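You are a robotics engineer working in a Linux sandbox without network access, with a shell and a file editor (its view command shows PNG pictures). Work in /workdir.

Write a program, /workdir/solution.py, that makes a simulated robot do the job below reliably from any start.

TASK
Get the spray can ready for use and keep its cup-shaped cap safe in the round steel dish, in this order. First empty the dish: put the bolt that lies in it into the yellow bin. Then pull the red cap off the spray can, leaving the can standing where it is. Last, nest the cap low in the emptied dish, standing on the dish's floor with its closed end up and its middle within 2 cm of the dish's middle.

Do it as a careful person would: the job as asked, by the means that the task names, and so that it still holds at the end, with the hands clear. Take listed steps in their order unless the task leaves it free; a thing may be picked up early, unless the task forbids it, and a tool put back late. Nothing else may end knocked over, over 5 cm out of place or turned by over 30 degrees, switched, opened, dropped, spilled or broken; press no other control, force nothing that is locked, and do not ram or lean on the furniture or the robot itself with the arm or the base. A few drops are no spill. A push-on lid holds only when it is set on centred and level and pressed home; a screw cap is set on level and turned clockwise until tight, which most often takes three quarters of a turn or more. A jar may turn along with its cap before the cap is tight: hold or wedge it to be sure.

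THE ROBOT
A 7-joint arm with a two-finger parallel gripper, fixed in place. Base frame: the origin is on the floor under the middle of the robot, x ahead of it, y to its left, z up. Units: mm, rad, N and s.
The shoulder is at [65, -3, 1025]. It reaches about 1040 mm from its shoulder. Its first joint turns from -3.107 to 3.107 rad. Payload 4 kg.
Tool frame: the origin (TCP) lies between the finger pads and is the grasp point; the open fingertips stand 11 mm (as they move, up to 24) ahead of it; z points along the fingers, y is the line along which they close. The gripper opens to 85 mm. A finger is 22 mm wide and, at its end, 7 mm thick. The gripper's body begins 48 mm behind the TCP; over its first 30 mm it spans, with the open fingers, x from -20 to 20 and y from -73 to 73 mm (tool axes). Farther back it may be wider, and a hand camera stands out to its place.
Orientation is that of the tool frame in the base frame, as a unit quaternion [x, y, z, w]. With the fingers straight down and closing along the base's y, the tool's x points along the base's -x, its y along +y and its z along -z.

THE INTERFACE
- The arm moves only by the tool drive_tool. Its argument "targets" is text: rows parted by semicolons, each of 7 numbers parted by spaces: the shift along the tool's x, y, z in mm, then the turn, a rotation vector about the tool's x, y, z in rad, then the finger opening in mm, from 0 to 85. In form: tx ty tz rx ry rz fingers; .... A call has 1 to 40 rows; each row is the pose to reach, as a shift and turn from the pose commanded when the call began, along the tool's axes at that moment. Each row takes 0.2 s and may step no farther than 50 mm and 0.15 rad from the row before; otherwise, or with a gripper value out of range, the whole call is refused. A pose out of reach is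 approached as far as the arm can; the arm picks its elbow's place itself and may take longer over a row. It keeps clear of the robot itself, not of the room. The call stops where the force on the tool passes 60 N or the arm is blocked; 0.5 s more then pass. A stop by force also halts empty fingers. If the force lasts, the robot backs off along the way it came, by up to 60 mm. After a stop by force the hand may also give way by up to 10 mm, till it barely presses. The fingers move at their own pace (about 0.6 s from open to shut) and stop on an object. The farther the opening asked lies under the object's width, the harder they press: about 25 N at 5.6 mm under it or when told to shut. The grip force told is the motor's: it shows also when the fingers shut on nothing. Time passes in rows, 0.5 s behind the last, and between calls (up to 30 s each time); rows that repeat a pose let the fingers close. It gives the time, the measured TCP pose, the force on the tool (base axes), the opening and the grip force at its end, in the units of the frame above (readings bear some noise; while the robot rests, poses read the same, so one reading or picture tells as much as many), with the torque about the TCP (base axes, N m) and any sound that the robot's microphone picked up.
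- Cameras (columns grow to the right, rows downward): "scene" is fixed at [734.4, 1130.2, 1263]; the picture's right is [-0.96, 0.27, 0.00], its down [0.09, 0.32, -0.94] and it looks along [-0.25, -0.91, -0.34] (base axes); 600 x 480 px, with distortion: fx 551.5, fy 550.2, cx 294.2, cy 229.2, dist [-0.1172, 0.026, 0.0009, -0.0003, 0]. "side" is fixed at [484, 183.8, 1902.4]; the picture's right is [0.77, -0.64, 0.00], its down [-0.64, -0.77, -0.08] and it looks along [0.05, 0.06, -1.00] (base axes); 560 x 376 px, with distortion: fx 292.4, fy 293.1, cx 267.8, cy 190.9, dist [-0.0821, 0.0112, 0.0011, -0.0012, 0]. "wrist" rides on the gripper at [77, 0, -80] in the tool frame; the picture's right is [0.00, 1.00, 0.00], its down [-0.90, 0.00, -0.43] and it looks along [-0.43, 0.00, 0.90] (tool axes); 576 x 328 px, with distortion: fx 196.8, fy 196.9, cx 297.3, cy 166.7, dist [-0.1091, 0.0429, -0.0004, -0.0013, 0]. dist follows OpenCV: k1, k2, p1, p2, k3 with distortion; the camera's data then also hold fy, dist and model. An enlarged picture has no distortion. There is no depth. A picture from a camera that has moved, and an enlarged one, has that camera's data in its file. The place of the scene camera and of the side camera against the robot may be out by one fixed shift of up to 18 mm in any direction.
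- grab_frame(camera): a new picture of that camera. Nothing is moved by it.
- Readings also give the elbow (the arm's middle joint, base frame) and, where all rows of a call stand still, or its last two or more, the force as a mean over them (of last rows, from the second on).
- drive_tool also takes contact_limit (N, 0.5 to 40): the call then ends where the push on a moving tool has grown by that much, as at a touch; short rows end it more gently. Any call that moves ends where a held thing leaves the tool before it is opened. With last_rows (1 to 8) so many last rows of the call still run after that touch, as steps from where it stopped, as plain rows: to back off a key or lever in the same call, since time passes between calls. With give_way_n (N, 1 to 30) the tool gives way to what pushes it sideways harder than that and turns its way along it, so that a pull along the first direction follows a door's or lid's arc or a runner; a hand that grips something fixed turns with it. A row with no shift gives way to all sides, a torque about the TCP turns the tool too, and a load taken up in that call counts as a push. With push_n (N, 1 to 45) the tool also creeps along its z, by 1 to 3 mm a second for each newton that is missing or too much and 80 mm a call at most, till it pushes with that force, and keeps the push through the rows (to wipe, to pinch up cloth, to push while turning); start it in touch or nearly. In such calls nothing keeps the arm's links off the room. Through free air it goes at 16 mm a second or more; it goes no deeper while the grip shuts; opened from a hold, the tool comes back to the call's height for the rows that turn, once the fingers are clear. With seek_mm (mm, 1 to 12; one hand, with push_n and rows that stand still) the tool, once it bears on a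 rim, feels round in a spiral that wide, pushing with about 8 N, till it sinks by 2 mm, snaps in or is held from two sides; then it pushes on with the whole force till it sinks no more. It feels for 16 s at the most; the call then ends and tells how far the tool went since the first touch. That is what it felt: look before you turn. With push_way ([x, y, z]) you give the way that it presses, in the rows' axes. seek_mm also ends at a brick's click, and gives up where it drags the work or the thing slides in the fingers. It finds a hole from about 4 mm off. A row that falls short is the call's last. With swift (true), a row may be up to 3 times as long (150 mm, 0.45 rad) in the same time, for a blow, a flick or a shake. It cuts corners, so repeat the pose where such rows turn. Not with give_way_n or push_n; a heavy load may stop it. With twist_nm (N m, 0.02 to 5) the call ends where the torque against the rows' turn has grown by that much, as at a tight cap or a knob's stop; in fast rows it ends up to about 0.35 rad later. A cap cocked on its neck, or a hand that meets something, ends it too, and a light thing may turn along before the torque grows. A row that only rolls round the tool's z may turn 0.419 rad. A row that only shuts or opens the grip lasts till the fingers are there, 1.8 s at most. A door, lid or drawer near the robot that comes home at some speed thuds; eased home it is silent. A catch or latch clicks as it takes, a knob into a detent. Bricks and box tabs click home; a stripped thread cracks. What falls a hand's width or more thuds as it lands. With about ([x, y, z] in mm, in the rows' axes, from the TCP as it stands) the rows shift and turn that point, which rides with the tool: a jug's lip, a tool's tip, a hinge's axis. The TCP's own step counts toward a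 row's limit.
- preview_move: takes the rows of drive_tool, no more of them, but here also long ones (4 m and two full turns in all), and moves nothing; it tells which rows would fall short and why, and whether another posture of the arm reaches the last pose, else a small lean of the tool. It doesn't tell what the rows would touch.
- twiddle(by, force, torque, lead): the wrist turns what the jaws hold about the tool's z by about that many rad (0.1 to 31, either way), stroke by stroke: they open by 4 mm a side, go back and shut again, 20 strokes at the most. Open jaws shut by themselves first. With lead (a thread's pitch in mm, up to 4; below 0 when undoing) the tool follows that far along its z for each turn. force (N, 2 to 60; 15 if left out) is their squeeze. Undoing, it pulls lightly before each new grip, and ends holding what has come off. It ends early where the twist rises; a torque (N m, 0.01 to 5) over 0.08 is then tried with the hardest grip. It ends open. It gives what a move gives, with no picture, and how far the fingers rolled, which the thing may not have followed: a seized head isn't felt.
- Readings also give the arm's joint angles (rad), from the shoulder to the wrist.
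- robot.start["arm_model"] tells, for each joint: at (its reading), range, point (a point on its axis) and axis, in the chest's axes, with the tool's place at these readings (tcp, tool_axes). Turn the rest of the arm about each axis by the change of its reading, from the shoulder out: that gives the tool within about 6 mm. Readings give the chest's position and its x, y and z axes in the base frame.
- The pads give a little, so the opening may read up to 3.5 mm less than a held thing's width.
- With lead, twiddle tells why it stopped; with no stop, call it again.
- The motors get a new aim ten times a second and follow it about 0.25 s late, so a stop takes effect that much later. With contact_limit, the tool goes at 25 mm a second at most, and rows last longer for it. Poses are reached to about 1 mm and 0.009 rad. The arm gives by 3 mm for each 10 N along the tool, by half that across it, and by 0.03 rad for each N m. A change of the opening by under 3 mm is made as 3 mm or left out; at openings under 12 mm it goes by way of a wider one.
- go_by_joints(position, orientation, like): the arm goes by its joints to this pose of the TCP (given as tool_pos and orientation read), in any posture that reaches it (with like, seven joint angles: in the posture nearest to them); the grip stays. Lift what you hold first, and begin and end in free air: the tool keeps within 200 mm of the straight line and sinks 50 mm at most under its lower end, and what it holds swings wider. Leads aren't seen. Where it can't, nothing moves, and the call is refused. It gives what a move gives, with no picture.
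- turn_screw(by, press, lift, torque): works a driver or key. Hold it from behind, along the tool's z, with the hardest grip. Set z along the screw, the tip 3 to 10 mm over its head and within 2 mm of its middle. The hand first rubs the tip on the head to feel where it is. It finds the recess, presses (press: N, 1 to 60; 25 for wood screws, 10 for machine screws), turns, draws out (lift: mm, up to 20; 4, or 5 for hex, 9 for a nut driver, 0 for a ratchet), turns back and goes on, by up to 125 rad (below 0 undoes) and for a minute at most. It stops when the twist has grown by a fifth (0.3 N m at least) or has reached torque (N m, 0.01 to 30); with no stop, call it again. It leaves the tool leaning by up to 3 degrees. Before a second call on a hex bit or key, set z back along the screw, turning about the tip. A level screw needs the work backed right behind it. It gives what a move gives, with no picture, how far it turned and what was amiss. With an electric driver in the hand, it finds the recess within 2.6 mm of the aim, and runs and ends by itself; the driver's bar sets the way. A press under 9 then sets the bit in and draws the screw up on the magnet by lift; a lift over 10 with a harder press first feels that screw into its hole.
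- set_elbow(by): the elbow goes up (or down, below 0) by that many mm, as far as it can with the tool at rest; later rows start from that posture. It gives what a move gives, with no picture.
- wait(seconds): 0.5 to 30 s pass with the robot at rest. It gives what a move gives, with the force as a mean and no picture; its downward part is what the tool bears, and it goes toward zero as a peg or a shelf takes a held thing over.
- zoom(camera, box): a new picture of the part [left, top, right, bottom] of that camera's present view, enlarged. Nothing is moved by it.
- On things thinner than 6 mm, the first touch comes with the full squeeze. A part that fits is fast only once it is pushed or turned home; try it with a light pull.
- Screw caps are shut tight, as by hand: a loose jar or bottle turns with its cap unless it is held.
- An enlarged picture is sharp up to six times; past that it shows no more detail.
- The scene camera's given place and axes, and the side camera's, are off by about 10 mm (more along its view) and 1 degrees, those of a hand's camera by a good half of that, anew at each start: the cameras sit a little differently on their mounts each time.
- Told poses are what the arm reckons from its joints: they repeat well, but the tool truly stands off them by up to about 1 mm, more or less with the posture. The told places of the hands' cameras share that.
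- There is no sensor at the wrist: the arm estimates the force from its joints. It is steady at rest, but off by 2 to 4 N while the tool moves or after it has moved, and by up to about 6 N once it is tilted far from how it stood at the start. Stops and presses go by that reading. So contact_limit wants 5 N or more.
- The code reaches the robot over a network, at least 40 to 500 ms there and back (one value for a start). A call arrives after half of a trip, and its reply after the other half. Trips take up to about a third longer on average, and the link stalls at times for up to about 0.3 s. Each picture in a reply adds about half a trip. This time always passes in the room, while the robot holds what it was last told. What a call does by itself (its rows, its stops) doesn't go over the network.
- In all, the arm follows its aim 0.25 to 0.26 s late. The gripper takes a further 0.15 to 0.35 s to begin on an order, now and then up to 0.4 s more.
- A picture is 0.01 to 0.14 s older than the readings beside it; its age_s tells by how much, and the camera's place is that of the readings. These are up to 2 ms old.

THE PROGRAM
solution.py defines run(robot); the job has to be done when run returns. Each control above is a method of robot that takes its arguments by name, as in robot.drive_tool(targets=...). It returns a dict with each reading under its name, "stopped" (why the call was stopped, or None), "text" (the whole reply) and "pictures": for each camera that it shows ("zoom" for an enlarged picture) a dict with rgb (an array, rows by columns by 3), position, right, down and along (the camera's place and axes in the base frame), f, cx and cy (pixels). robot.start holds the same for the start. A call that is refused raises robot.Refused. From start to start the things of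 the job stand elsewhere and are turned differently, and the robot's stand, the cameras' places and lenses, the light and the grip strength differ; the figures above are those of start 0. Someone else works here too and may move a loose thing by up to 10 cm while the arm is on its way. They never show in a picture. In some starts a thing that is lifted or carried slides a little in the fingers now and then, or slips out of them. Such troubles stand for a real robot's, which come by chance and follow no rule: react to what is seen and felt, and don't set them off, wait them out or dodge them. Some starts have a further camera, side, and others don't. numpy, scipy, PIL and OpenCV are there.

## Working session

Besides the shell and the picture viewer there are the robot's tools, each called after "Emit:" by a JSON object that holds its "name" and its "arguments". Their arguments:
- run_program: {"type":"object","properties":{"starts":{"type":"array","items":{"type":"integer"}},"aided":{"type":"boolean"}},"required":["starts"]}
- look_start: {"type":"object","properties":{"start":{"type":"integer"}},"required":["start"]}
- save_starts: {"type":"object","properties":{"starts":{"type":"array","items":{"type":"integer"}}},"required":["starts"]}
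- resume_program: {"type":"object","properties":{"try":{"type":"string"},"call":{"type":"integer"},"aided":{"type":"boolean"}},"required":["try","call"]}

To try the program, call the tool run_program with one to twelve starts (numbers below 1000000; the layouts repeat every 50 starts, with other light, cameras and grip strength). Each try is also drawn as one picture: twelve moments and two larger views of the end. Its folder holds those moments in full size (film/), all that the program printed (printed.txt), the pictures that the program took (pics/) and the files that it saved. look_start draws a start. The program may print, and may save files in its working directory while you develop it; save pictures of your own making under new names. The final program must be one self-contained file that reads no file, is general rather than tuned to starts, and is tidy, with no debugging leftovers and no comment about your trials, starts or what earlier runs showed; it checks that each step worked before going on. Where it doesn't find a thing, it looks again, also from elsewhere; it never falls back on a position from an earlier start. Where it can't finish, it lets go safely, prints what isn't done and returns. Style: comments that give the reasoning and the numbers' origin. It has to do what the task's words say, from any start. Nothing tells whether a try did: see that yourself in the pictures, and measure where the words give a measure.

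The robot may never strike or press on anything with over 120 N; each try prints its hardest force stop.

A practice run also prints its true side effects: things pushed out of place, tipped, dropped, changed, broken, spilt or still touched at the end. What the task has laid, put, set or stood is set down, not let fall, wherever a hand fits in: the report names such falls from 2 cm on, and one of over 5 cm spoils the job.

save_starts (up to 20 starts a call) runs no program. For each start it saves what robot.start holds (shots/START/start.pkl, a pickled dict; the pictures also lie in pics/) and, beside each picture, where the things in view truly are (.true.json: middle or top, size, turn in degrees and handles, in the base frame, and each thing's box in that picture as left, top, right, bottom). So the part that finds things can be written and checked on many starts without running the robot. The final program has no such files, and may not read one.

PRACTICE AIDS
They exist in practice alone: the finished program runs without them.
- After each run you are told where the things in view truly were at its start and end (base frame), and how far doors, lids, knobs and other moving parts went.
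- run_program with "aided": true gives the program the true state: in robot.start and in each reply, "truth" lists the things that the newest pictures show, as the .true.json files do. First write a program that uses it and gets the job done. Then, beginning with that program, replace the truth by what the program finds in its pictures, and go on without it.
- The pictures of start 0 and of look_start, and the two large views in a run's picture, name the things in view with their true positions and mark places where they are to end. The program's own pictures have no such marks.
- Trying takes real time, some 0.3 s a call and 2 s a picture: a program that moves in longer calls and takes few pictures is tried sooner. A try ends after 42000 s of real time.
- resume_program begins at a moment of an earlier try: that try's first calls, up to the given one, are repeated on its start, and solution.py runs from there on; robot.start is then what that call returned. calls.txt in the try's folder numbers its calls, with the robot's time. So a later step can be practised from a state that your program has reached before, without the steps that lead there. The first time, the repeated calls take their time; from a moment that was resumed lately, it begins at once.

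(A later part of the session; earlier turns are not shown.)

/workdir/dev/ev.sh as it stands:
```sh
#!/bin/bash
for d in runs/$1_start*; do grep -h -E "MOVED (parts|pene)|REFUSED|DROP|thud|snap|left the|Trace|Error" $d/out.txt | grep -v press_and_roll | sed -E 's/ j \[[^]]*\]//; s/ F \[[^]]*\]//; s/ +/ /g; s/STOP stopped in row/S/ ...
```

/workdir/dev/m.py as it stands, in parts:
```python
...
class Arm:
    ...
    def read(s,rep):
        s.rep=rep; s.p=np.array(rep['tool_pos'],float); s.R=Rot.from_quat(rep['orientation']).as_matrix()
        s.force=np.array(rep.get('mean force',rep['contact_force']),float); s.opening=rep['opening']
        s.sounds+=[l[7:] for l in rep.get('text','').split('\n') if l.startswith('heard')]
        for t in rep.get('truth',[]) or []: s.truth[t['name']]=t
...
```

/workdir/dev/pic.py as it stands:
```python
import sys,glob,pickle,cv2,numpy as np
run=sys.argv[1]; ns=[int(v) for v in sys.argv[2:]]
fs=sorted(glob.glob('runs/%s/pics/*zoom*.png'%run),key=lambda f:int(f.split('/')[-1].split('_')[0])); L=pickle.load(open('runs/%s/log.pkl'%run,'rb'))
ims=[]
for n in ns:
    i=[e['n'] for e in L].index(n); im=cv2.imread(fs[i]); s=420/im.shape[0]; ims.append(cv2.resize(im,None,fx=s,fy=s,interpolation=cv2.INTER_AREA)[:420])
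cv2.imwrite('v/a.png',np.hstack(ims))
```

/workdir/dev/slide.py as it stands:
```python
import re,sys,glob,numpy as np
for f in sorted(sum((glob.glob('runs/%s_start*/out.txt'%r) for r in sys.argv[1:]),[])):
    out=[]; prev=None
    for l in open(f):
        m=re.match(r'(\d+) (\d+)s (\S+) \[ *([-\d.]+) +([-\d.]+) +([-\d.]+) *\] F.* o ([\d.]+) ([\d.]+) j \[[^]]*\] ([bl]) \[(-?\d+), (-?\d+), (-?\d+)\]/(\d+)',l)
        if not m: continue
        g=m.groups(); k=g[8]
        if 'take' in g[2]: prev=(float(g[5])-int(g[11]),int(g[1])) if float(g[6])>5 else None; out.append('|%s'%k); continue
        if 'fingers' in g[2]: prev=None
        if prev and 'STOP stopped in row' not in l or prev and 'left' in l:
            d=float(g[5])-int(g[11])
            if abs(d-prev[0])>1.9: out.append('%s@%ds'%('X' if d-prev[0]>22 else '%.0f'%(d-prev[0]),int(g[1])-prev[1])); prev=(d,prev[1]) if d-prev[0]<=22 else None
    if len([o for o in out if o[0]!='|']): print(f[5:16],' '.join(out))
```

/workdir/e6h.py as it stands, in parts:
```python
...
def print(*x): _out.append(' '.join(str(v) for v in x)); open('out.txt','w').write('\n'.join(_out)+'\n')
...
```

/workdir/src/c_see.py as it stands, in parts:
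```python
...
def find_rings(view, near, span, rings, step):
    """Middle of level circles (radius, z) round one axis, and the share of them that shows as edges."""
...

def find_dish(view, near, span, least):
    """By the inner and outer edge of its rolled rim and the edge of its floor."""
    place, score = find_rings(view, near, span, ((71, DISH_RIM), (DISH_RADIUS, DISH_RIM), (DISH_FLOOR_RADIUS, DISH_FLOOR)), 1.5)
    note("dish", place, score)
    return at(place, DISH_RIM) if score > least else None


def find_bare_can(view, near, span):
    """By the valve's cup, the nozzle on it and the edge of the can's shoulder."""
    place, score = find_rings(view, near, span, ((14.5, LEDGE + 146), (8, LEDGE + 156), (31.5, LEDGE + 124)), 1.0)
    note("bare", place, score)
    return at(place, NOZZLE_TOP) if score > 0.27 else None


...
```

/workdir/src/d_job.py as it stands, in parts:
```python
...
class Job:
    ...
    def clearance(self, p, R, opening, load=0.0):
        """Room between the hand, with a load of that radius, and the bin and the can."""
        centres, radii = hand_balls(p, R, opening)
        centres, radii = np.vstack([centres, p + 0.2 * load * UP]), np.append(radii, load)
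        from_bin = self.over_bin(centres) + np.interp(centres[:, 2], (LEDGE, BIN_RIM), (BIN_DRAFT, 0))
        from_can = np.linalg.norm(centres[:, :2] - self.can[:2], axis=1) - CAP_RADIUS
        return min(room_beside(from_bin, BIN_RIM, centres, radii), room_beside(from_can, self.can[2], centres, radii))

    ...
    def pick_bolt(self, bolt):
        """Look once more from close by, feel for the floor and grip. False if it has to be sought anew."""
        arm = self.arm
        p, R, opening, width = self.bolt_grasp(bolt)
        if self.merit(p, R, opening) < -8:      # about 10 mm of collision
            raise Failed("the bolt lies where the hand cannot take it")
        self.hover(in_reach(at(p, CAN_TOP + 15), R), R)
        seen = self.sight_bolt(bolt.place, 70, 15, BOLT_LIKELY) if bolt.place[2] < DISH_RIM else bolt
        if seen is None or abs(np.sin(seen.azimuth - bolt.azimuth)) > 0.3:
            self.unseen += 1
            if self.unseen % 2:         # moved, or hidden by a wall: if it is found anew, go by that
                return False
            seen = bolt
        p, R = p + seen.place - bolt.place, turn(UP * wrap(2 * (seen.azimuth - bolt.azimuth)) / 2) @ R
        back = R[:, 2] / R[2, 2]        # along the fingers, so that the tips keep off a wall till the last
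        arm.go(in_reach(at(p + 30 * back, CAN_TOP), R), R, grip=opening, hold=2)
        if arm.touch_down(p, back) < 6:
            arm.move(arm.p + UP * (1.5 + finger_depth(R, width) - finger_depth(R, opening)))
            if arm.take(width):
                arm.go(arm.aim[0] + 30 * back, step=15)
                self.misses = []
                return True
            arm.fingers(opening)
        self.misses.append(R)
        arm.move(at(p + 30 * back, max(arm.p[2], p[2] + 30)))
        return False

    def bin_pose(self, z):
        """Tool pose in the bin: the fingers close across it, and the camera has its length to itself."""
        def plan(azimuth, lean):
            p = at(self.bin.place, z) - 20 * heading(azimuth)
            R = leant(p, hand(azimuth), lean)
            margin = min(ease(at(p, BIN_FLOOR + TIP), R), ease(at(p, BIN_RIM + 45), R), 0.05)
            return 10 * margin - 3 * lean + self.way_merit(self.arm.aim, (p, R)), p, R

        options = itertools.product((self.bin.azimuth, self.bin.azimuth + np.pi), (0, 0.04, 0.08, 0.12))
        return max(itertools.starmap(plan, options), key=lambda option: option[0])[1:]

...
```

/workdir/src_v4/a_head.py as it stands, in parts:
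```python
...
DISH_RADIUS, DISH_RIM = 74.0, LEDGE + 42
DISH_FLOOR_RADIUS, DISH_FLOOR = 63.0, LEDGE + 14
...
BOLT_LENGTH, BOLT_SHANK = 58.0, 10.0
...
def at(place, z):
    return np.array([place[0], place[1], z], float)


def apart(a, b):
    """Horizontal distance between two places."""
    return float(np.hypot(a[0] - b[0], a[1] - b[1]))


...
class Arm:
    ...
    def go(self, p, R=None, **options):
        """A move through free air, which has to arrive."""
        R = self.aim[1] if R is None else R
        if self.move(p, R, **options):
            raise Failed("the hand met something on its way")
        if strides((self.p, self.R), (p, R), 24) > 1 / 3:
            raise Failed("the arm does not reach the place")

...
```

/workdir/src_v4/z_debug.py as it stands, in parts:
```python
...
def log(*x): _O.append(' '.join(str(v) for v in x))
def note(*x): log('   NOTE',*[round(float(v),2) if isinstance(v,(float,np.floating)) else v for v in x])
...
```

```bash
cd /workdir && dev/ev.sh 069 | grep -v REFUSED; python dev/slide.py 069; grep -v "MOVED" runs/069_start118/out.txt | sed -E 's/ j \[[^]]*\]//; s/ +/ /g; s/STOP stopped in row/S/; s/\[ /[/g' | cut -c1-140 | sed -n 24,95p
```

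```text
107: 22 49s carry/lay_bolt_in_bin [509.5 -37.2 942.4] o 0.0 19.3 b [494, 0, 790]/5 S 9: the held thing left the tool; the commande
107: 39 82s carry/lay_bolt_in_bin [ 500.3 -140. 949.8] o 0.0 19.1 b [542, -179, 791]/149 heard: thud S 7: the held thing left the tool; the comma
118: 22 40s carry/lay_bolt_in_bin [536.7 253. 851.5] o 0.0 20.5 b [567, 245, 800]/120 S 1: the held thing left the tool; the commande
118: 39 69s carry/lay_bolt_in_bin [548.3 92.6 857.3] o 0.0 21.2 b [562, 173, 787]/130 S 5: the held thing left the tool; the commande
121: 22 46s carry/lay_bolt_in_bin [569.7 -93.5 892.4] o 0.0 18.2 b [666, -45, 785]/172 S 9: the held thing left the tool; the commande
52: 59 92s carry/nest_cap [588.1 309.8 872.9] o 53.9 0.0 l [637, 399, 803]/0 c [606, 630, 861]/0 S 11: the held thing left the tool; the command
069_start10 |b X@4s |b X@3s |l
069_start11 |b -2@23s 3@27s -3@32s 2@36s |l
069_start11 |b 8@1s X@2s |b X@3s |b |l
069_start12 |b X@4s |b |l 15@16s
069_start52 |b |l X@5s |l 2@3s
16 28s pick_bolt/empty_dish [536.8 250.8 956.7] F [-0.4 0.3 1.9] o 34.5 0.1 b [535, 250, 803]/0 
17 33s touch_down/pick_bolt [537.2 251.2 847.2] F [-1.6 1.7 2.3] o 34.5 0.1 b [535, 250, 803]/0 
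18 35s touch_down/pick_bolt [537. 251.8 817.3] F [-0.7 2.5 3.5] o 34.5 0.1 b [535, 250, 802]/0 S 9: the force on the tool changed by as much
19 36s pick_bolt/empty_dish [536.3 252.7 820.1] F [-0.3 0.4 2.5] o 34.5 0.0 b [535, 250, 803]/0 
20 38s fingers/take [536.4 252.7 819.9] F [-0.2 0.6 2.6] o 9.6 28.4 b [536, 250, 803]/0 
21 39s pick_bolt/empty_dish [536.7 252.7 849.6] F [-1.2 -0.2 0.9] o 9.6 0.1 b [536, 250, 825]/9 
22 40s carry/lay_bolt_in_bin [536.7 253. 851.5] F [-1.7 1.4 0. ] o 0.0 20.5 b [567, 245, 800]/120 S 1: the held thing left the tool; the com
23 41s carry/lay_bolt_in_bin [536.7 253. 851.3] F [-1.7 1.4 0. ] o 0.0 20.6 b [567, 245, 800]/120 
24 43s rise/search_bolt [536.9 253. 1041.6] F [-0.7 1.5 -0.1] o 0.0 20.6 b [567, 245, 800]/120 
25 47s swing/stand_over [456. 207.8 1049.6] F [-1.4 1.2 0.5] o 0.0 20.7 b [567, 245, 800]/120 
26 48s swing/stand_over [457.3 208.4 1049. ] F [-0.3 0.4 1.5] o 85.2 0.0 b [567, 245, 800]/120 
27 zoom locate_dish/search_bolt
 NOTE dish [534. 248.5] 0.54
 NOTE bolt [568.5 244.2] 4.45 1.96
28 zoom sight_bolt/search_bolt
 NOTE bolt [568.9 243.2] 4.32 1.75
29 52s swing/hover [569.4 243.4 1041. ] F [0.1 1.5 -0.9] o 85.2 0.1 b [567, 245, 800]/120 
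30 53s swing/hover [568.2 242.8 1041.8] F [-0.3 1.5 1.6] o 85.2 0.0 b [567, 245, 800]/120 
31 54s hover/pick_bolt [568.1 243.1 970.8] F [-0.1 2.2 1.4] o 85.2 0.2 b [567, 245, 800]/120 
32 zoom sight_bolt/pick_bolt
 NOTE bolt [569.3 244.7] 4.45 2.09
33 56s pick_bolt/empty_dish [568.4 245.2 955.6] F [-0.4 1.9 2.3] o 34.5 0.1 b [567, 245, 800]/120 
34 61s touch_down/pick_bolt [568.3 244.6 846.6] F [1.7 1.4 1.1] o 34.5 0.0 b [567, 245, 800]/120 
35 63s touch_down/pick_bolt [568.2 245. 817.3] F [-0.7 2.6 0.6] o 34.5 0.1 b [567, 245, 800]/120 S 8: the force on the tool changed by as mu
36 64s pick_bolt/empty_dish [567.3 244.7 819.3] F [-0.5 0.6 -1.1] o 34.5 0.1 b [567, 245, 800]/120 
37 66s fingers/take [567.2 244.7 819.1] F [-0.4 0.7 -1.1] o 9.6 28.9 b [566, 245, 800]/120 
38 67s pick_bolt/empty_dish [567.2 244.5 849.2] F [-0.6 1.3 1.5] o 9.6 29.2 b [566, 245, 830]/120 
39 69s carry/lay_bolt_in_bin [548.3 92.6 857.3] F [0. -0.8 1.4] o 0.0 21.2 b [562, 173, 787]/130 S 5: the held thing left the tool; the comm
40 70s carry/lay_bolt_in_bin [548.4 92.8 857.3] F [0.3 0.1 1.5] o 0.0 20.6 b [563, 172, 786]/120 
41 72s rise/search_bolt [548.1 92.4 1041.5] F [-0.8 1.6 0.8] o 0.0 20.9 b [563, 172, 786]/120 
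42 74s swing/stand_over [462.3 76.8 1049.4] F [-0.1 2.4 -1.6] o 0.0 21.4 b [563, 172, 786]/120 
43 76s swing/stand_over [462.4 76.8 1049.4] F [-0.1 2.4 -1.7] o 85.2 0.1 b [563, 172, 786]/120 
44 zoom sight_bolt/search_bolt
 NOTE bolt [558. 164.6] 0.79 2.33
45 zoom sight_bolt/search_bolt
 NOTE bolt [558. 164.6] 0.79 2.33
46 82s swing/hover [558.3 164.6 1040.4] F [-0.6 2.1 -1.2] o 85.2 0.1 b [563, 172, 786]/120 
47 83s swing/hover [558.2 164.6 1041.6] F [-1.3 0.8 1. ] o 85.2 0.0 b [563, 172, 786]/120 
48 84s hover/pick_bolt [558.3 165. 971.8] F [-0.1 1. 1.4] o 85.2 0.1 b [563, 172, 786]/120 
49 zoom sight_bolt/pick_bolt
 NOTE bolt [556.3 162.9] 3.93 0.96
50 86s rise/search_bolt [557.2 164.8 1042.2] F [-0.1 1.9 0.4] o 85.2 0.0 b [563, 172, 786]/120 
51 91s swing/stand_over [474.7 137.6 1049.3] F [-0.6 1.6 1. ] o 85.2 0.1 b [563, 172, 786]/120 
52 92s swing/stand_over [475.6 137.8 1049.4] F [-0.2 2.8 0.3] o 85.2 0.0 b [563, 172, 786]/120 
53 zoom sight_bolt/search_bolt
 NOTE bolt [558. 163.5] 0.79 2.08
54 zoom sight_bolt/search_bolt
 NOTE bolt [558.6 165.2] 0.79 2.17
55 98s swing/hover [558.5 165. 1040.5] F [-1. 1.7 1.2] o 85.2 0.1 b [563, 172, 786]/120 
56 99s swing/hover [558.3 165.1 1041.5] F [-1.3 0.2 0.7] o 85.2 0.1 b [563, 172, 786]/120 
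57 100s hover/pick_bolt [558.5 165. 972.1] F [-1.4 1.9 1.3] o 85.2 0.0 b [563, 172, 786]/120 
58 zoom sight_bolt/pick_bolt
 NOTE bolt [556.3 162.9] 3.93 1.0
59 101s pick_bolt/empty_dish [557.9 165. 956.7] F [-0.2 1.9 1. ] o 78.0 0.1 b [563, 172, 786]/120 
60 107s touch_down/pick_bolt [558. 164.8 823.9] F [-1.9 -1.3 2. ] o 78.0 0.1 b [563, 172, 786]/120 
61 110s touch_down/pick_bolt [558.3 164.5 793.9] F [-2.5 1. 3. ] o 78.0 0.9 b [563, 172, 786]/120 S 9: the force on the tool changed by as m
62 110s pick_bolt/empty_dish [557.8 164.3 805.6] F [-1.9 0.4 0.1] o 78.0 0.0 b [563, 172, 786]/120 
63 112s fingers/take [557.3 163.9 805.8] F [-1. -1. 1.3] o 9.6 29.3 b [554, 169, 786]/119 
64 113s pick_bolt/empty_dish [558.2 164.1 835.3] F [-1.5 -0.2 0. ] o 9.6 28.6 b [555, 169, 815]/119 
65 116s carry/lay_bolt_in_bin [510.5 -216.7 950.9] F [-1.7 2.4 0.1] o 9.6 28.1 b [514, -212, 931]/116 
66 118s lay_bolt_in_bin/empty_dish [510.8 -216.6 950.8] F [-0.3 1.5 0.7] o 9.6 29.0 b [516, -215, 930]/116 
67 zoom lay_bolt_in_bin/empty_dish
 NOTE bin_is_at 0.84
68 119s lay_bolt_in_bin/empty_dish [510.8 -216.7 915.9] F [-2.5 0.6 -0.2] o 9.3 28.8 b [516, -215, 896]/114 
69 122s touch_down/lay_bolt_in_bin [510.5 -216.9 837.8] F [-0.8 0.9 -0.7] o 9.3 29.4 b [516, -215, 817]/114 
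70 124s touch_down/lay_bolt_in_bin [510.8 -217.2 811.8] F [-1.1 0.4 1.6] o 9.3 28.8 b [516, -216, 792]/115 S 8: the force on the tool change
71 125s lay_bolt_in_bin/empty_dish [510.9 -218.1 812.8] F [-0.8 1.8 2.3] o 9.3 28.5 b [516, -217, 793]/115 
72 127s fingers/lay_bolt_in_bin [510.8 -217.3 812.9] F [-2.2 0.9 1.8] o 21.3 0.1 b [515, -215, 790]/120 
73 129s lay_bolt_in_bin/empty_dish [510.5 -217.1 950.7] F [-1.2 2. 1.5] o 21.3 0.1 b [515, -215, 790]/120 
74 130s rise/search_bolt [511. -217.4 1041.6] F [0.7 1.5 1.5] o 21.3 0.2 b [515, -215, 790]/120 
75 133s swing/stand_over [431.5 -179.3 1049.4] F [0.2 1.3 0.4] o 21.3 0.0 b [515, -215, 790]/120 
76 134s swing/stand_over [433.1 -178.6 1049.2] F [-1.1 1. -0.1] o 84.9 0.0 b [515, -215, 790]/120 
```

```bash
cd /workdir && grep -n -E "MOVED|NOTE dish" runs/069_start118/out.txt | head; python dev/pic.py 069_start118 45 49 58; python - <<'E'
import pickle
L=pickle.load(open('runs/069_start118/log.pkl','rb'))
for e in L: print(e['n'],e['tag'][:20],e['truth'].get('parts dish',{}).get('top'),end=' | ')
E
```

```text
6:   NOTE dish [535.5 247. ] 0.36
15:   NOTE dish [534.  248.5] 0.52
36:   NOTE dish [534.  248.5] 0.54
129:   NOTE dish [516.  263.5] 0.23
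144:   NOTE dish [516. 262.] 0.67
3 survey [535.0, 250.0, 794.0] | 4 survey [535.0, 250.0, 794.0] | 7 locate_bin/empty_dis [535.0, 250.0, 794.0] | 10 locate_dish/search_b [535.0, 250.0, 794.0] | 11 sight_bolt/search_bo [535.0, 250.0, 794.0] | 15 sight_bolt/pick_bolt [535.0, 250.0, 794.0] | 27 locate_dish/search_b [535.0, 250.0, 794.0] | 28 sight_bolt/search_bo [535.0, 250.0, 794.0] | 32 sight_bolt/pick_bolt [535.0, 250.0, 794.0] | 44 sight_bolt/search_bo [535.0, 250.0, 794.0] | 45 sight_bolt/search_bo [535.0, 250.0, 794.0] | 49 sight_bolt/pick_bolt [535.0, 250.0, 794.0] | 53 sight_bolt/search_bo [535.0, 250.0, 794.0] | 54 sight_bolt/search_bo [535.0, 250.0, 794.0] | 58 sight_bolt/pick_bolt [535.0, 250.0, 794.0] | 67 lay_bolt_in_bin/empt [516.0, 264.0, 794.0] | 77 sight_bolt/search_bo [516.0, 264.0, 794.0] | 78 sight_bolt/search_bo [516.0, 264.0, 794.0] | 81 sight_cap/approach_c [516.0, 264.0, 794.0] | 83 sight_cap/approach_c [516.0, 264.0, 794.0] | 85 sight_cap/pry/uncap [516.0, 264.0, 794.0] | 97 sight_cap/lift_cap/u [516.0, 264.0, 794.0] | 103 nest_cap/keep_cap [516.0, 264.0, 794.0] | 113 locate_can/keep_cap [516.0, 264.0, 794.0] | 116 locate_dish/keep_cap [516.0, 264.0, 794.0] | 119 search_cap/keep_cap [516.0, 264.0, 794.0] | 122 search_cap/keep_cap [516.0, 264.0, 794.0] | 
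```

View /workdir/v/a.png

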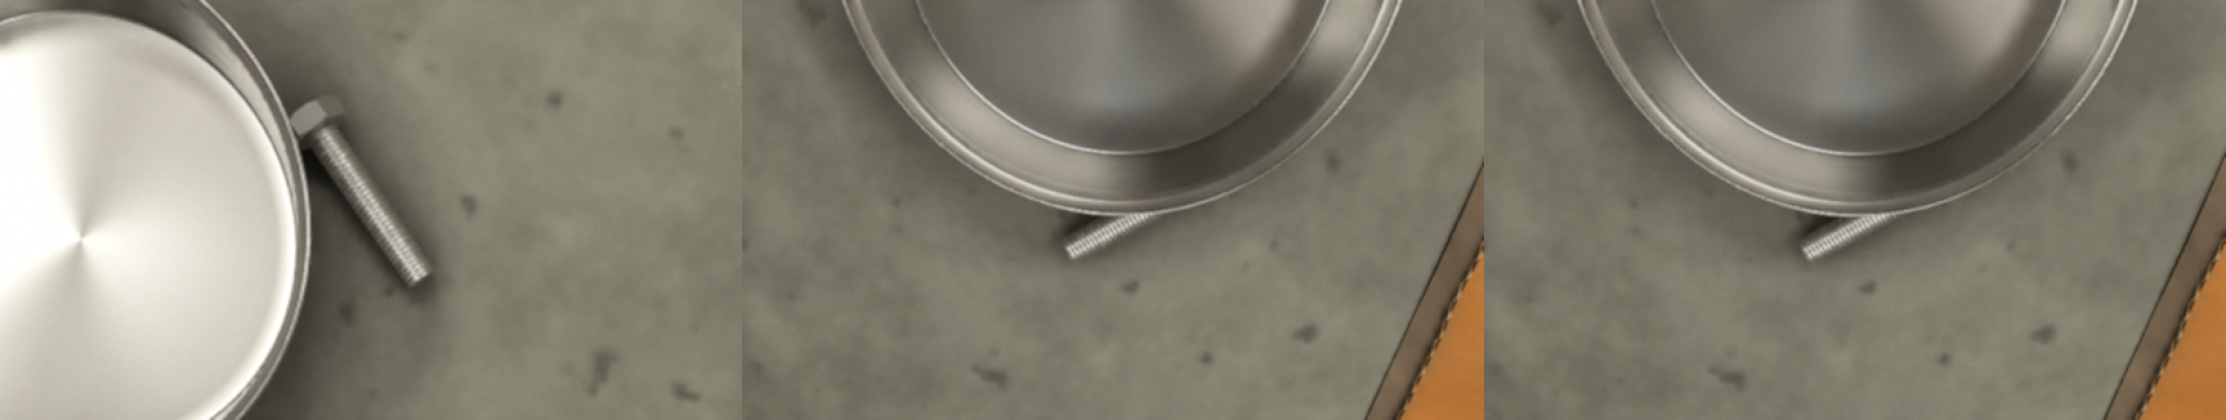

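```bash
cd /workdir && python - <<'E'
s=open('src/d_job.py').read()
old='''                arm.go(arm.aim[0] + 30 * back, step=15)
'''
new='''                arm.go(self.clear_of_dish(arm.aim[0] + 30 * back), step=15)
'''
assert old in s
s=s.replace(old,new)
old='''    def bin_pose(self, z):'''
new='''    def clear_of_dish(self, p):
        """A bolt beside the dish may reach under its flaring wall, and is lifted away from that where there is room."""
        distance = apart(p, self.dish)
        if DISH_RADIUS < distance < DISH_RADIUS + BOLT_LENGTH / 2:
            away = p + 20 * at(p - self.dish, 0) / distance
            if self.clearance(away, self.arm.R, self.arm.opening, BOLT_LENGTH / 2) > 3:
                return away
        return p

    def bin_pose(self, z):'''
s=s.replace(old,new)
open('src/d_job.py','w').write(s)
s=open('src/c_see.py').read()
old=s[s.index('def find_dish(view'):s.index('def find_bare_can')]
new='''def find_dish(view, near, span, least):
    """By the inner and outer edge of its rolled rim and the edge of its floor.
    Where the best fit all round is just the expected place, half the score will do."""
    place, score = find_rings(view, near, span, ((71, DISH_RIM), (DISH_RADIUS, DISH_RIM), (DISH_FLOOR_RADIUS, DISH_FLOOR)), 1.5)
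    note("dish", place, score)
    return at(place, DISH_RIM) if score > (least / 2 if apart(place, near) < 8 else least) else None


'''
s=s.replace(old,new)
open('src/c_see.py','w').write(s)
E
./mk see ""; cat dev/x_wall.py
```

```text
_lay=Job.lay_bolt_in_bin; _once=[1]
def _lay2(s):
    if not _once: return _lay(s)
    _once.pop(); arm=s.arm; rng=np.random.default_rng(SEED+int(s.dish.sum()*10)); d=rng.choice(DS); opts=[]
    if WALL=='bin':
        for k in range(4):
            out=heading(s.bin.azimuth+k*np.pi/2); half=(BIN_HALF_LENGTH,BIN_HALF_WIDTH)[k%2]; q=s.bin.place+out*(half+85)
            opts.append((min(apart(q,s.dish)-110,125-abs(q[0]-s.dish[0]),620-apart(q,SHOULDER)),out,s.bin.place+out*half,q))
    else:
        for a in rng.uniform(0,6.28,12):
            out=heading(a); q=s.dish+out*125
            opts.append((min(s.over_bin(q)-100,110-abs(q[0]-s.dish[0]),apart(q,s.can)-160,620-apart(q,SHOULDER),0),out,s.dish+out*70,q))
    m,out,wall,q=max(opts,key=lambda o:o[0]); az=np.arctan2(-out[1],-out[0]); log('   DROP wall',d,round(m),q)
    R=max((hand(az+a) for a in (np.pi/2,-np.pi/2)),key=lambda R:ease(at(q,LEDGE+24),R))
    arm.move(at(arm.p,930)); arm.move(in_reach(at(q,930),R),R); arm.move(at(q,LEDGE+60)); arm.touch_down(at(q,LEDGE+24)); arm.move(arm.p+UP); arm.fingers(25); s.rise()
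    R=max((hand(az,.6),hand(az+np.pi,-.6)),key=lambda R:ease(at(q+45*out,LEDGE+24),R))
    z=LEDGE+finger_depth(R,14)+2; a=at(q+40*out,z); arm.swing(in_reach(at(a,HIGH),R),R); arm.move(at(a,z+30),grip=14); arm.move(a)
    arm.move(at(wall+out*(d+24),z),step=5,contact_limit=12); arm.move(arm.p+40*out+20*UP); s.rise(); log('   DROP pushed',TRUTH['bolt']['centre'],'gap',((np.array(TRUTH['bolt']['centre'])-wall)@out).round())
Job.lay_bolt_in_bin=_lay2
Job.keep_cap=lambda s:None
```

```bash
cd /workdir && sed -i 's/def _lay2(s):/def _lay2(s,hang):/; s/return _lay(s)$/return _lay(s,hang)/' dev/x_wall.py && ./mk see "SEED=5;WALL='dish';DS=[8,12,16]\n$(cat dev/x_wall.py)"
```

```text
(no output)
```

Emit:
{"name": "run_program", "arguments": {"starts": [18,19,21,23,25,28], "aided": true}}

```text
start 18: the program ran to its end; ended at 144 s after 79 calls; force stops 0; side effects: none; picture: runs/070_start18/film.png
truly, at the start (base frame, mm): bolt middle [535.0, 250.0, 803.0], turned -90.0 degrees; parts bin middle [532.0, -215.0, 842.0], turned 92.0 degrees; penetrating oil can middle [595.0, 624.0, 861.0], turned 171.0 degrees; lid middle [595.0, 624.0, 933.0], turned 171.0 degrees; parts dish top [535.0, 250.0, 794.0], turned -90.0 degrees
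truly, at the end (base frame, mm): bolt middle [493.0, -192.0, 791.0], turned 147.0 degrees; parts bin middle [532.0, -215.0, 843.0], turned 92.0 degrees; penetrating oil can middle [595.0, 624.0, 861.0], turned 171.0 degrees; lid middle [595.0, 624.0, 933.0], turned 171.0 degrees; parts dish top [535.0, 250.0, 794.0], turned -90.0 degrees; rear axle nut middle [470.0, -440.0, 784.0], turned -90.0 degrees; reflector bag middle [732.0, -264.0, 811.0], turned -90.0 degrees; front axle nut middle [480.0, -475.0, 784.0], turned -90.0 degrees; spoke key middle [600.0, -450.0, 784.0], turned -80.0 degrees
Done: the bolt lies in the bin, the can stands open, and the cap is nested in the dish.

start 19: the program ran to its end; ended at 221 s after 97 calls; force stops 0; side effects: none; picture: runs/070_start19/film.png
truly, at the start (base frame, mm): bolt middle [535.0, 200.0, 803.0], turned -90.0 degrees; parts bin middle [498.0, -251.0, 842.0], turned -20.0 degrees; penetrating oil can middle [482.0, 607.0, 861.0], turned 97.0 degrees; lid middle [482.0, 607.0, 933.0], turned 97.0 degrees; parts dish top [535.0, 200.0, 794.0], turned -90.0 degrees
truly, at the end (base frame, mm): bolt middle [504.0, -235.0, 790.0], turned 68.0 degrees; parts bin middle [498.0, -251.0, 843.0], turned -20.0 degrees; penetrating oil can middle [482.0, 607.0, 861.0], turned 97.0 degrees; lid middle [482.0, 607.0, 933.0], turned 97.0 degrees; parts dish top [535.0, 200.0, 794.0], turned -90.0 degrees; rear axle nut middle [470.0, -490.0, 784.0], turned -90.0 degrees; reflector bag middle [732.0, -314.0, 811.0], turned -90.0 degrees; front axle nut middle [480.0, -525.0, 784.0], turned -90.0 degrees; spoke key middle [600.0, -500.0, 784.0], turned -80.0 degrees
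truly, parts that move: spoke turns from -132 (shut) to 132 (open) degrees: 91.9 at the start, 91.9 to 91.9 on the way, 91.9 at the end; spoke turns from -132 (shut) to 132 (open) degrees: 49.4 at the start, 49.4 to 49.4 on the way, 49.4 at the end; spoke turns from -132 (shut) to 132 (open) degrees: 6 at the start, 6 to 6 on the way, 6 at the end; spoke turns from -132 (shut) to 132 (open) degrees: -37.3 at the start, -37.3 to -37.3 on the way, -37.3 at the end
Done: the bolt lies in the bin, the can stands open, and the cap is nested in the dish.

start 21: the program ran to its end; ended at 190 s after 94 calls; force stops 0; side effects: none; picture: runs/070_start21/film.png
truly, at the start (base frame, mm): bolt middle [585.0, 200.0, 803.0], turned -90.0 degrees; parts bin middle [547.0, -307.0, 842.0], turned -151.0 degrees; penetrating oil can middle [620.0, 361.0, 861.0], turned -70.0 degrees; lid middle [620.0, 361.0, 933.0], turned -70.0 degrees; parts dish top [585.0, 200.0, 794.0], turned -90.0 degrees
truly, at the end (base frame, mm): bolt middle [531.0, -288.0, 793.0], turned 118.0 degrees; parts bin middle [547.0, -307.0, 843.0], turned -151.0 degrees; penetrating oil can middle [620.0, 361.0, 861.0], turned -70.0 degrees; lid middle [620.0, 361.0, 933.0], turned -70.0 degrees; parts dish top [585.0, 200.0, 794.0], turned -90.0 degrees; rear axle nut middle [520.0, -490.0, 784.0], turned -90.0 degrees; front axle nut middle [530.0, -525.0, 784.0], turned -90.0 degrees; reflector bag middle [783.0, -314.0, 811.0], turned -90.0 degrees; spoke key middle [650.0, -500.0, 784.0], turned -80.0 degrees
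Done: the bolt lies in the bin, the can stands open, and the cap is nested in the dish.

start 23: the program ran to its end; ended at 149 s after 74 calls; force stops 0; side effects: none; picture: runs/070_start23/film.png
truly, at the start (base frame, mm): bolt middle [485.0, 250.0, 803.0], turned -90.0 degrees; parts bin middle [480.0, -113.0, 842.0], turned -158.0 degrees; penetrating oil can middle [414.0, 502.0, 861.0], turned -77.0 degrees; lid middle [414.0, 502.0, 933.0], turned -77.0 degrees; parts dish top [485.0, 250.0, 794.0], turned -90.0 degrees; steel parts dish middle [485.0, 250.0, 801.0], turned -90.0 degrees
truly, at the end (base frame, mm): bolt middle [491.0, -130.0, 790.0], turned -63.0 degrees; parts bin middle [480.0, -113.0, 843.0], turned -158.0 degrees; penetrating oil can middle [414.0, 502.0, 861.0], turned -77.0 degrees; lid middle [414.0, 502.0, 933.0], turned -77.0 degrees; parts dish top [485.0, 250.0, 794.0], turned -90.0 degrees; reflector bag middle [682.0, -264.0, 811.0], turned -90.0 degrees; rear axle nut middle [420.0, -440.0, 784.0], turned -90.0 degrees; steel parts dish middle [485.0, 250.0, 801.0], turned -90.0 degrees
Done: the bolt lies in the bin, the can stands open, and the cap is nested in the dish.

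start 25: the program ran to its end; ended at 165 s after 84 calls; force stops 0; side effects: none; picture: runs/070_start25/film.png
truly, at the start (base frame, mm): bolt middle [535.0, 150.0, 803.0], turned -90.0 degrees; parts bin middle [468.0, -163.0, 842.0], turned -179.0 degrees; penetrating oil can middle [520.0, 483.0, 861.0], turned 41.0 degrees; lid middle [520.0, 483.0, 933.0], turned 41.0 degrees; parts dish top [535.0, 150.0, 794.0], turned -90.0 degrees; steel parts dish middle [535.0, 150.0, 801.0], turned -90.0 degrees
truly, at the end (base frame, mm): bolt middle [464.0, -142.0, 791.0], turned -93.0 degrees; parts bin middle [468.0, -163.0, 843.0], turned -179.0 degrees; penetrating oil can middle [520.0, 483.0, 861.0], turned 41.0 degrees; lid middle [520.0, 483.0, 933.0], turned 41.0 degrees; parts dish top [535.0, 150.0, 794.0], turned -90.0 degrees; steel parts dish middle [535.0, 150.0, 801.0], turned -90.0 degrees
Done: the bolt lies in the bin, the can stands open, and the cap is nested in the dish.

start 28: the program ran to its end; ended at 182 s after 97 calls; force stops 0; side effects: none; picture: runs/070_start28/film.png
truly, at the start (base frame, mm): bolt middle [535.0, 150.0, 803.0], turned -90.0 degrees; parts bin middle [522.0, -339.0, 842.0], turned 172.0 degrees; penetrating oil can middle [632.0, 320.0, 861.0], turned -165.0 degrees; lid middle [632.0, 320.0, 933.0], turned -165.0 degrees; parts dish top [535.0, 150.0, 794.0], turned -90.0 degrees; steel parts dish middle [535.0, 150.0, 801.0], turned -90.0 degrees
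truly, at the end (base frame, mm): bolt middle [519.0, -322.0, 793.0], turned -99.0 degrees; parts bin middle [522.0, -339.0, 843.0], turned 172.0 degrees; penetrating oil can middle [632.0, 320.0, 861.0], turned -165.0 degrees; lid middle [632.0, 320.0, 933.0], turned -165.0 degrees; parts dish top [535.0, 150.0, 794.0], turned -90.0 degrees; rear axle nut middle [470.0, -540.0, 784.0], turned -90.0 degrees; reflector bag middle [732.0, -364.0, 811.0], turned -90.0 degrees; front axle nut middle [480.0, -575.0, 784.0], turned -90.0 degrees; spoke key middle [600.0, -550.0, 784.0], turned -80.0 degrees
Done: the bolt lies in the bin, the can stands open, and the cap is nested in the dish.
```

```bash
cd /workdir && ./mk see ""
```

```text
(no output)
```

Emit:
{"name": "run_program", "arguments": {"starts": [123,124,125,126,127,128,129,130,131,132,133,134], "aided": true}}

```text
start 123: the program ran to its end; ended at 126 s after 78 calls; force stops 0; side effects: none; picture: runs/071_start123/film.png
truly, at the start (base frame, mm): bolt middle [485.0, 250.0, 803.0], turned -90.0 degrees; parts bin middle [480.0, -113.0, 842.0], turned -158.0 degrees; penetrating oil can middle [414.0, 502.0, 861.0], turned -77.0 degrees; lid middle [414.0, 502.0, 933.0], turned -77.0 degrees; parts dish top [485.0, 250.0, 794.0], turned -90.0 degrees; steel parts dish middle [485.0, 250.0, 801.0], turned -90.0 degrees
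truly, at the end (base frame, mm): bolt middle [494.0, -136.0, 793.0], turned -69.0 degrees; parts bin middle [480.0, -113.0, 843.0], turned -158.0 degrees; penetrating oil can middle [414.0, 503.0, 861.0], turned -79.0 degrees; lid middle [488.0, 255.0, 817.0], turned -63.0 degrees; parts dish top [485.0, 250.0, 794.0], turned -90.0 degrees; steel parts dish middle [485.0, 250.0, 801.0], turned -90.0 degrees
Done: the bolt lies in the bin, the can stands open, and the cap is nested in the dish.

start 124: the program ran to its end; ended at 133 s after 78 calls; force stops 0; side effects: none; picture: runs/071_start124/film.png
truly, at the start (base frame, mm): bolt middle [535.0, 200.0, 803.0], turned -90.0 degrees; parts bin middle [521.0, -18.0, 842.0], turned -63.0 degrees; penetrating oil can middle [619.0, 371.0, 861.0], turned -56.0 degrees; lid middle [619.0, 371.0, 933.0], turned -56.0 degrees; parts dish top [535.0, 200.0, 794.0], turned -90.0 degrees; steel parts dish middle [535.0, 200.0, 801.0], turned -90.0 degrees
truly, at the end (base frame, mm): bolt middle [506.0, -26.0, 793.0], turned -154.0 degrees; parts bin middle [521.0, -18.0, 843.0], turned -63.0 degrees; penetrating oil can middle [620.0, 371.0, 861.0], turned -55.0 degrees; lid middle [544.0, 203.0, 817.0], turned -71.0 degrees; parts dish top [535.0, 200.0, 794.0], turned -90.0 degrees; steel parts dish middle [535.0, 200.0, 801.0], turned -90.0 degrees
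Done: the bolt lies in the bin, the can stands open, and the cap is nested in the dish.

start 125: the program ran to its end; ended at 121 s after 69 calls; force stops 0; side effects: none; picture: runs/071_start125/film.png
truly, at the start (base frame, mm): bolt middle [535.0, 150.0, 803.0], turned -90.0 degrees; parts bin middle [468.0, -163.0, 842.0], turned -179.0 degrees; penetrating oil can middle [520.0, 483.0, 861.0], turned 41.0 degrees; lid middle [520.0, 483.0, 933.0], turned 41.0 degrees; parts dish top [535.0, 150.0, 794.0], turned -90.0 degrees
truly, at the end (base frame, mm): bolt middle [481.0, -247.0, 789.0], turned -123.0 degrees; parts bin middle [468.0, -163.0, 843.0], turned -179.0 degrees; penetrating oil can middle [521.0, 488.0, 861.0], turned 33.0 degrees; lid middle [541.0, 151.0, 817.0], turned 70.0 degrees; parts dish top [535.0, 150.0, 794.0], turned -90.0 degrees; steel parts dish middle [535.0, 150.0, 801.0], turned -90.0 degrees
Done: the bolt lies in the bin, the can stands open, and the cap is nested in the dish.

start 126: the program ran to its end; ended at 151 s after 77 calls; force stops 0; side effects: none; picture: runs/071_start126/film.png
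truly, at the start (base frame, mm): bolt middle [585.0, 250.0, 803.0], turned -90.0 degrees; parts bin middle [609.0, -110.0, 842.0], turned 165.0 degrees; penetrating oil can middle [579.0, 586.0, 861.0], turned -57.0 degrees; lid middle [579.0, 586.0, 933.0], turned -57.0 degrees; parts dish top [585.0, 250.0, 794.0], turned -90.0 degrees
truly, at the end (base frame, mm): bolt middle [604.0, -129.0, 793.0], turned -106.0 degrees; parts bin middle [609.0, -110.0, 843.0], turned 165.0 degrees; penetrating oil can middle [580.0, 585.0, 861.0], turned -59.0 degrees; lid middle [593.0, 255.0, 817.0], turned -74.0 degrees; parts dish top [585.0, 250.0, 794.0], turned -90.0 degrees; steel parts dish middle [585.0, 250.0, 801.0], turned -90.0 degrees
Done: the bolt lies in the bin, the can stands open, and the cap is nested in the dish.

start 127: the program ran to its end; ended at 195 s after 109 calls; force stops 0; side effects: none; picture: runs/071_start127/film.png
truly, at the start (base frame, mm): bolt middle [535.0, 150.0, 803.0], turned -90.0 degrees; parts bin middle [513.0, -250.0, 842.0], turned -123.0 degrees; penetrating oil can middle [643.0, 512.0, 861.0], turned 114.0 degrees; lid middle [643.0, 512.0, 933.0], turned 114.0 degrees; parts dish top [535.0, 150.0, 794.0], turned -90.0 degrees
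truly, at the end (base frame, mm): bolt middle [495.0, -236.0, 789.0], turned -32.0 degrees; parts bin middle [513.0, -251.0, 843.0], turned -122.0 degrees; penetrating oil can middle [643.0, 513.0, 861.0], turned 112.0 degrees; lid middle [542.0, 152.0, 817.0], turned 81.0 degrees; parts dish top [535.0, 150.0, 794.0], turned -90.0 degrees; steel parts dish middle [535.0, 150.0, 801.0], turned -90.0 degrees
Done: the bolt lies in the bin, the can stands open, and the cap is nested in the dish.

start 128: the program ran to its end; ended at 125 s after 77 calls; force stops 0; side effects: none; picture: runs/071_start128/film.png
truly, at the start (base frame, mm): bolt middle [535.0, 150.0, 803.0], turned -90.0 degrees; parts bin middle [522.0, -339.0, 842.0], turned 172.0 degrees; penetrating oil can middle [632.0, 320.0, 861.0], turned -165.0 degrees; lid middle [632.0, 320.0, 933.0], turned -165.0 degrees; parts dish top [535.0, 150.0, 794.0], turned -90.0 degrees; steel parts dish middle [535.0, 150.0, 801.0], turned -90.0 degrees
truly, at the end (base frame, mm): bolt middle [513.0, -360.0, 793.0], turned -99.0 degrees; parts bin middle [522.0, -339.0, 843.0], turned 172.0 degrees; penetrating oil can middle [632.0, 322.0, 861.0], turned -167.0 degrees; lid middle [542.0, 150.0, 817.0], turned -177.0 degrees; parts dish top [535.0, 150.0, 794.0], turned -90.0 degrees; steel parts dish middle [535.0, 150.0, 801.0], turned -90.0 degrees
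Done: the bolt lies in the bin, the can stands open, and the cap is nested in the dish.

start 129: the program ran to its end; ended at 202 s after 96 calls; force stops 0; side effects: none; picture: runs/071_start129/film.png
truly, at the start (base frame, mm): bolt middle [535.0, 200.0, 803.0], turned -90.0 degrees; parts bin middle [506.0, -230.0, 842.0], turned -139.0 degrees; penetrating oil can middle [636.0, 519.0, 861.0], turned -83.0 degrees; lid middle [636.0, 519.0, 933.0], turned -83.0 degrees; parts dish top [535.0, 200.0, 794.0], turned -90.0 degrees; steel parts dish middle [535.0, 200.0, 801.0], turned -90.0 degrees
truly, at the end (base frame, mm): bolt middle [513.0, -242.0, 793.0], turned -50.0 degrees; parts bin middle [506.0, -230.0, 843.0], turned -139.0 degrees; penetrating oil can middle [637.0, 518.0, 861.0], turned -89.0 degrees; lid middle [533.0, 202.0, 817.0], turned -81.0 degrees; parts dish top [535.0, 200.0, 794.0], turned -90.0 degrees; steel parts dish middle [535.0, 200.0, 801.0], turned -90.0 degrees
Done: the bolt lies in the bin, the can stands open, and the cap is nested in the dish.

start 130: the program ran to its end; ended at 170 s after 93 calls; force stops 0; side effects: none; picture: runs/071_start130/film.png
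truly, at the start (base frame, mm): bolt middle [585.0, 200.0, 803.0], turned -90.0 degrees; parts bin middle [623.0, -140.0, 842.0], turned -174.0 degrees; penetrating oil can middle [525.0, 395.0, 861.0], turned -141.0 degrees; lid middle [525.0, 395.0, 933.0], turned -141.0 degrees; parts dish top [585.0, 200.0, 794.0], turned -90.0 degrees
truly, at the end (base frame, mm): bolt middle [621.0, -121.0, 793.0], turned -85.0 degrees; parts bin middle [623.0, -140.0, 843.0], turned -174.0 degrees; penetrating oil can middle [526.0, 393.0, 861.0], turned -140.0 degrees; lid middle [584.0, 198.0, 817.0], turned -146.0 degrees; parts dish top [585.0, 200.0, 794.0], turned -90.0 degrees; steel parts dish middle [585.0, 200.0, 801.0], turned -90.0 degrees
Done: the bolt lies in the bin, the can stands open, and the cap is nested in the dish.

start 131: the program ran to its end; ended at 146 s after 89 calls; force stops 0; side effects: none; picture: runs/071_start131/film.png
truly, at the start (base frame, mm): bolt middle [535.0, 200.0, 803.0], turned -90.0 degrees; parts bin middle [489.0, -282.0, 842.0], turned 169.0 degrees; penetrating oil can middle [443.0, 618.0, 861.0], turned -163.0 degrees; lid middle [443.0, 618.0, 933.0], turned -163.0 degrees; parts dish top [535.0, 200.0, 794.0], turned -90.0 degrees
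truly, at the end (base frame, mm): bolt middle [456.0, -258.0, 791.0], turned -39.0 degrees; parts bin middle [489.0, -282.0, 843.0], turned 169.0 degrees; penetrating oil can middle [442.0, 620.0, 861.0], turned -165.0 degrees; lid middle [531.0, 200.0, 817.0], turned -169.0 degrees; parts dish top [535.0, 200.0, 794.0], turned -90.0 degrees; steel parts dish middle [535.0, 200.0, 801.0], turned -90.0 degrees
Done: the bolt lies in the bin, the can stands open, and the cap is nested in the dish.

start 132: the program ran to its end; ended at 134 s after 79 calls; force stops 0; side effects: none; picture: runs/071_start132/film.png
truly, at the start (base frame, mm): bolt middle [585.0, 200.0, 803.0], turned -90.0 degrees; parts bin middle [576.0, -203.0, 842.0], turned -121.0 degrees; penetrating oil can middle [659.0, 440.0, 861.0], turned 174.0 degrees; lid middle [659.0, 440.0, 933.0], turned 174.0 degrees; parts dish top [585.0, 200.0, 794.0], turned -90.0 degrees; steel parts dish middle [585.0, 200.0, 801.0], turned -90.0 degrees
truly, at the end (base frame, mm): bolt middle [558.0, -195.0, 793.0], turned 149.0 degrees; parts bin middle [576.0, -203.0, 843.0], turned -121.0 degrees; penetrating oil can middle [661.0, 439.0, 861.0], turned 170.0 degrees; lid middle [592.0, 201.0, 817.0], turned 171.0 degrees; parts dish top [585.0, 200.0, 794.0], turned -90.0 degrees; steel parts dish middle [585.0, 200.0, 801.0], turned -90.0 degrees
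Done: the bolt lies in the bin, the can stands open, and the cap is nested in the dish.

start 133: the program ran to its end; ended at 141 s after 77 calls; force stops 0; side effects: none; picture: runs/071_start133/film.png
truly, at the start (base frame, mm): bolt middle [535.0, 200.0, 803.0], turned -90.0 degrees; parts bin middle [501.0, -107.0, 842.0], turned -144.0 degrees; penetrating oil can middle [533.0, 452.0, 861.0], turned 114.0 degrees; lid middle [533.0, 452.0, 933.0], turned 114.0 degrees; parts dish top [535.0, 200.0, 794.0], turned -90.0 degrees; steel parts dish middle [535.0, 200.0, 801.0], turned -90.0 degrees
truly, at the end (base frame, mm): bolt middle [512.0, -126.0, 793.0], turned -56.0 degrees; parts bin middle [501.0, -107.0, 843.0], turned -144.0 degrees; penetrating oil can middle [535.0, 449.0, 861.0], turned 113.0 degrees; lid middle [543.0, 200.0, 817.0], turned 99.0 degrees; parts dish top [535.0, 200.0, 794.0], turned -90.0 degrees; steel parts dish middle [535.0, 200.0, 801.0], turned -90.0 degrees
Done: the bolt lies in the bin, the can stands open, and the cap is nested in the dish.

start 134: the program ran to its end; ended at 150 s after 78 calls; force stops 0; side effects: none; picture: runs/071_start134/film.png
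truly, at the start (base frame, mm): bolt middle [485.0, 200.0, 803.0], turned -90.0 degrees; parts bin middle [468.0, -274.0, 842.0], turned -3.0 degrees; penetrating oil can middle [574.0, 453.0, 861.0], turned 156.0 degrees; lid middle [574.0, 453.0, 933.0], turned 156.0 degrees; parts dish top [485.0, 200.0, 794.0], turned -90.0 degrees; steel parts dish middle [485.0, 200.0, 801.0], turned -90.0 degrees
truly, at the end (base frame, mm): bolt middle [462.0, -295.0, 793.0], turned -95.0 degrees; parts bin middle [468.0, -274.0, 843.0], turned -3.0 degrees; penetrating oil can middle [574.0, 456.0, 861.0], turned 153.0 degrees; lid middle [491.0, 197.0, 817.0], turned 116.0 degrees; parts dish top [485.0, 200.0, 794.0], turned -90.0 degrees; steel parts dish middle [485.0, 200.0, 801.0], turned -90.0 degrees
Done: the bolt lies in the bin, the can stands open, and the cap is nested in the dish.
```

```bash
cd /workdir && dev/ev.sh 071 | grep -v REFUSED; for d in runs/071_start*; do echo -n "${d#runs/071_start}: pry x$(grep -c 'zoom sight_cap/pry' $d/out.txt) pick x$(grep -c 'zoom sight_bolt/pick' $d/out.txt); "; done; echo; grep -v "MOVED" runs/071_start129/out.txt | sed -E 's/ j \[[^]]*\]//; s/ +/ /g; s/STOP stopped in row/S/; s/\[ /[/g' | cut -c1-140 | grep -E "pry|shift|lift_cap|uncap" | head -50
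```

```text
125: 22 43s carry/lay_bolt_in_bin [ 467.1 -182.5 949.1] o 0.0 30.9 b [474, -242, 814]/72 heard: thud S 11: the held thing left the tool; the comm
127: 22 47s carry/lay_bolt_in_bin [ 503.2 -188.9 949.8] o 0.0 18.9 b [450, -65, 807]/124 heard: thud S 11: the held thing left the tool; the comm
127: 77 146s shift/pry [632.8 505. 922.7] o 66.4 22.7 l [643, 512, 933]/0 c [643, 512, 861]/0 S 3: the held thing left the tool; the commande
129: 57 127s carry/nest_cap [541. 227. 870.9] o 56.5 0.1 l [608, 296, 803]/0 c [637, 518, 861]/0 S 10: the held thing left the tool; the command
131: 22 42s carry/lay_bolt_in_bin [ 489.9 -221.7 947.8] o 0.0 31.0 b [456, -256, 792]/66 heard: thud S 13: the held thing left the tool; the comm
131: 50 86s carry/nest_cap [520.8 243.9 871.1] o 56.1 0.1 l [506, 366, 803]/0 c [442, 620, 861]/0 S 12: the held thing left the tool; the command
132: 45 80s pry/uncap [647.6 436.2 922.2] o 66.8 12.6 l [659, 441, 933]/0 c [659, 441, 861]/0 S 5: the held thing left the tool; the commande
123: pry x1 pick x1; 124: pry x1 pick x1; 125: pry x1 pick x1; 126: pry x1 pick x1; 127: pry x1 pick x2; 128: pry x1 pick x1; 129: pry x1 pick x1; 130: pry x1 pick x2; 131: pry x1 pick x1; 132: pry x1 pick x1; 133: pry x1 pick x1; 134: pry x1 pick x1; 
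39 92s approach_cap/uncap [601.8 498.8 983.9] F [0.2 -0.5 0.2] o 84.8 0.1 l [636, 519, 933]/0 c [636, 519, 861]/0 
41 97s pry/uncap [625.6 512.1 922. ] F [-0.6 -1. 1.5] o 84.8 0.0 l [636, 519, 933]/0 c [636, 519, 861]/0 
42 zoom sight_cap/pry
43 99s pry/uncap [625.1 512.2 922.2] F [-0.5 -0.9 1.6] o 84.8 0.1 l [636, 519, 933]/0 c [636, 519, 861]/0 
44 100s shift/pry [625.5 511.3 922.2] F [-0.5 -0.4 1.2] o 84.8 0.0 l [636, 519, 933]/0 c [636, 519, 861]/0 
45 103s pry/uncap [625.4 511.3 922.5] F [-1.3 -0.5 1.4] o 66.8 21.6 l [637, 518, 933]/0 c [637, 518, 861]/0 
46 104s shift/pry [625.4 511.5 922.4] F [-3.4 -1.3 6. ] o 66.8 22.0 l [637, 518, 933]/0 c [637, 519, 861]/0 
47 106s shift/pry [625.9 511.7 922.4] F [-3.5 -1.1 9.2] o 66.8 21.2 l [638, 519, 933]/1 c [637, 519, 861]/1 
48 108s shift/pry [625.6 513.2 923.6] F [-0.9 -0.9 8.7] o 66.8 22.6 l [638, 519, 936]/6 c [636, 522, 861]/0 heard: pop 
49 111s shift/pry [625.2 512.2 924.8] F [1. -0.6 1.7] o 66.8 21.2 l [637, 519, 937]/1 c [637, 519, 861]/0 
50 114s pry/uncap [625.5 511.4 924.1] F [0.4 -0.1 1.6] o 74.8 0.0 l [637, 518, 934]/0 c [637, 518, 861]/0 
51 116s pry/uncap [625.4 511.4 924.3] F [-0.1 0.3 1.4] o 85.2 0.0 l [637, 518, 934]/0 c [637, 518, 861]/0 
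52 zoom sight_cap/lift_cap
53 118s lift_cap/uncap [634.1 516.7 938.5] F [-0.4 0.9 1.2] o 85.2 0.0 l [637, 518, 934]/0 c [637, 518, 861]/0 
55 122s lift_cap/uncap [634.5 516.8 950. ] F [-0.5 0.1 0.1] o 65.5 34.4 l [638, 518, 946]/0 c [637, 518, 861]/0 
56 124s lift_cap/uncap [634.7 516. 983.6] F [-0.2 1.6 0.5] o 65.5 34.2 l [638, 517, 979]/0 c [637, 518, 861]/0 
```

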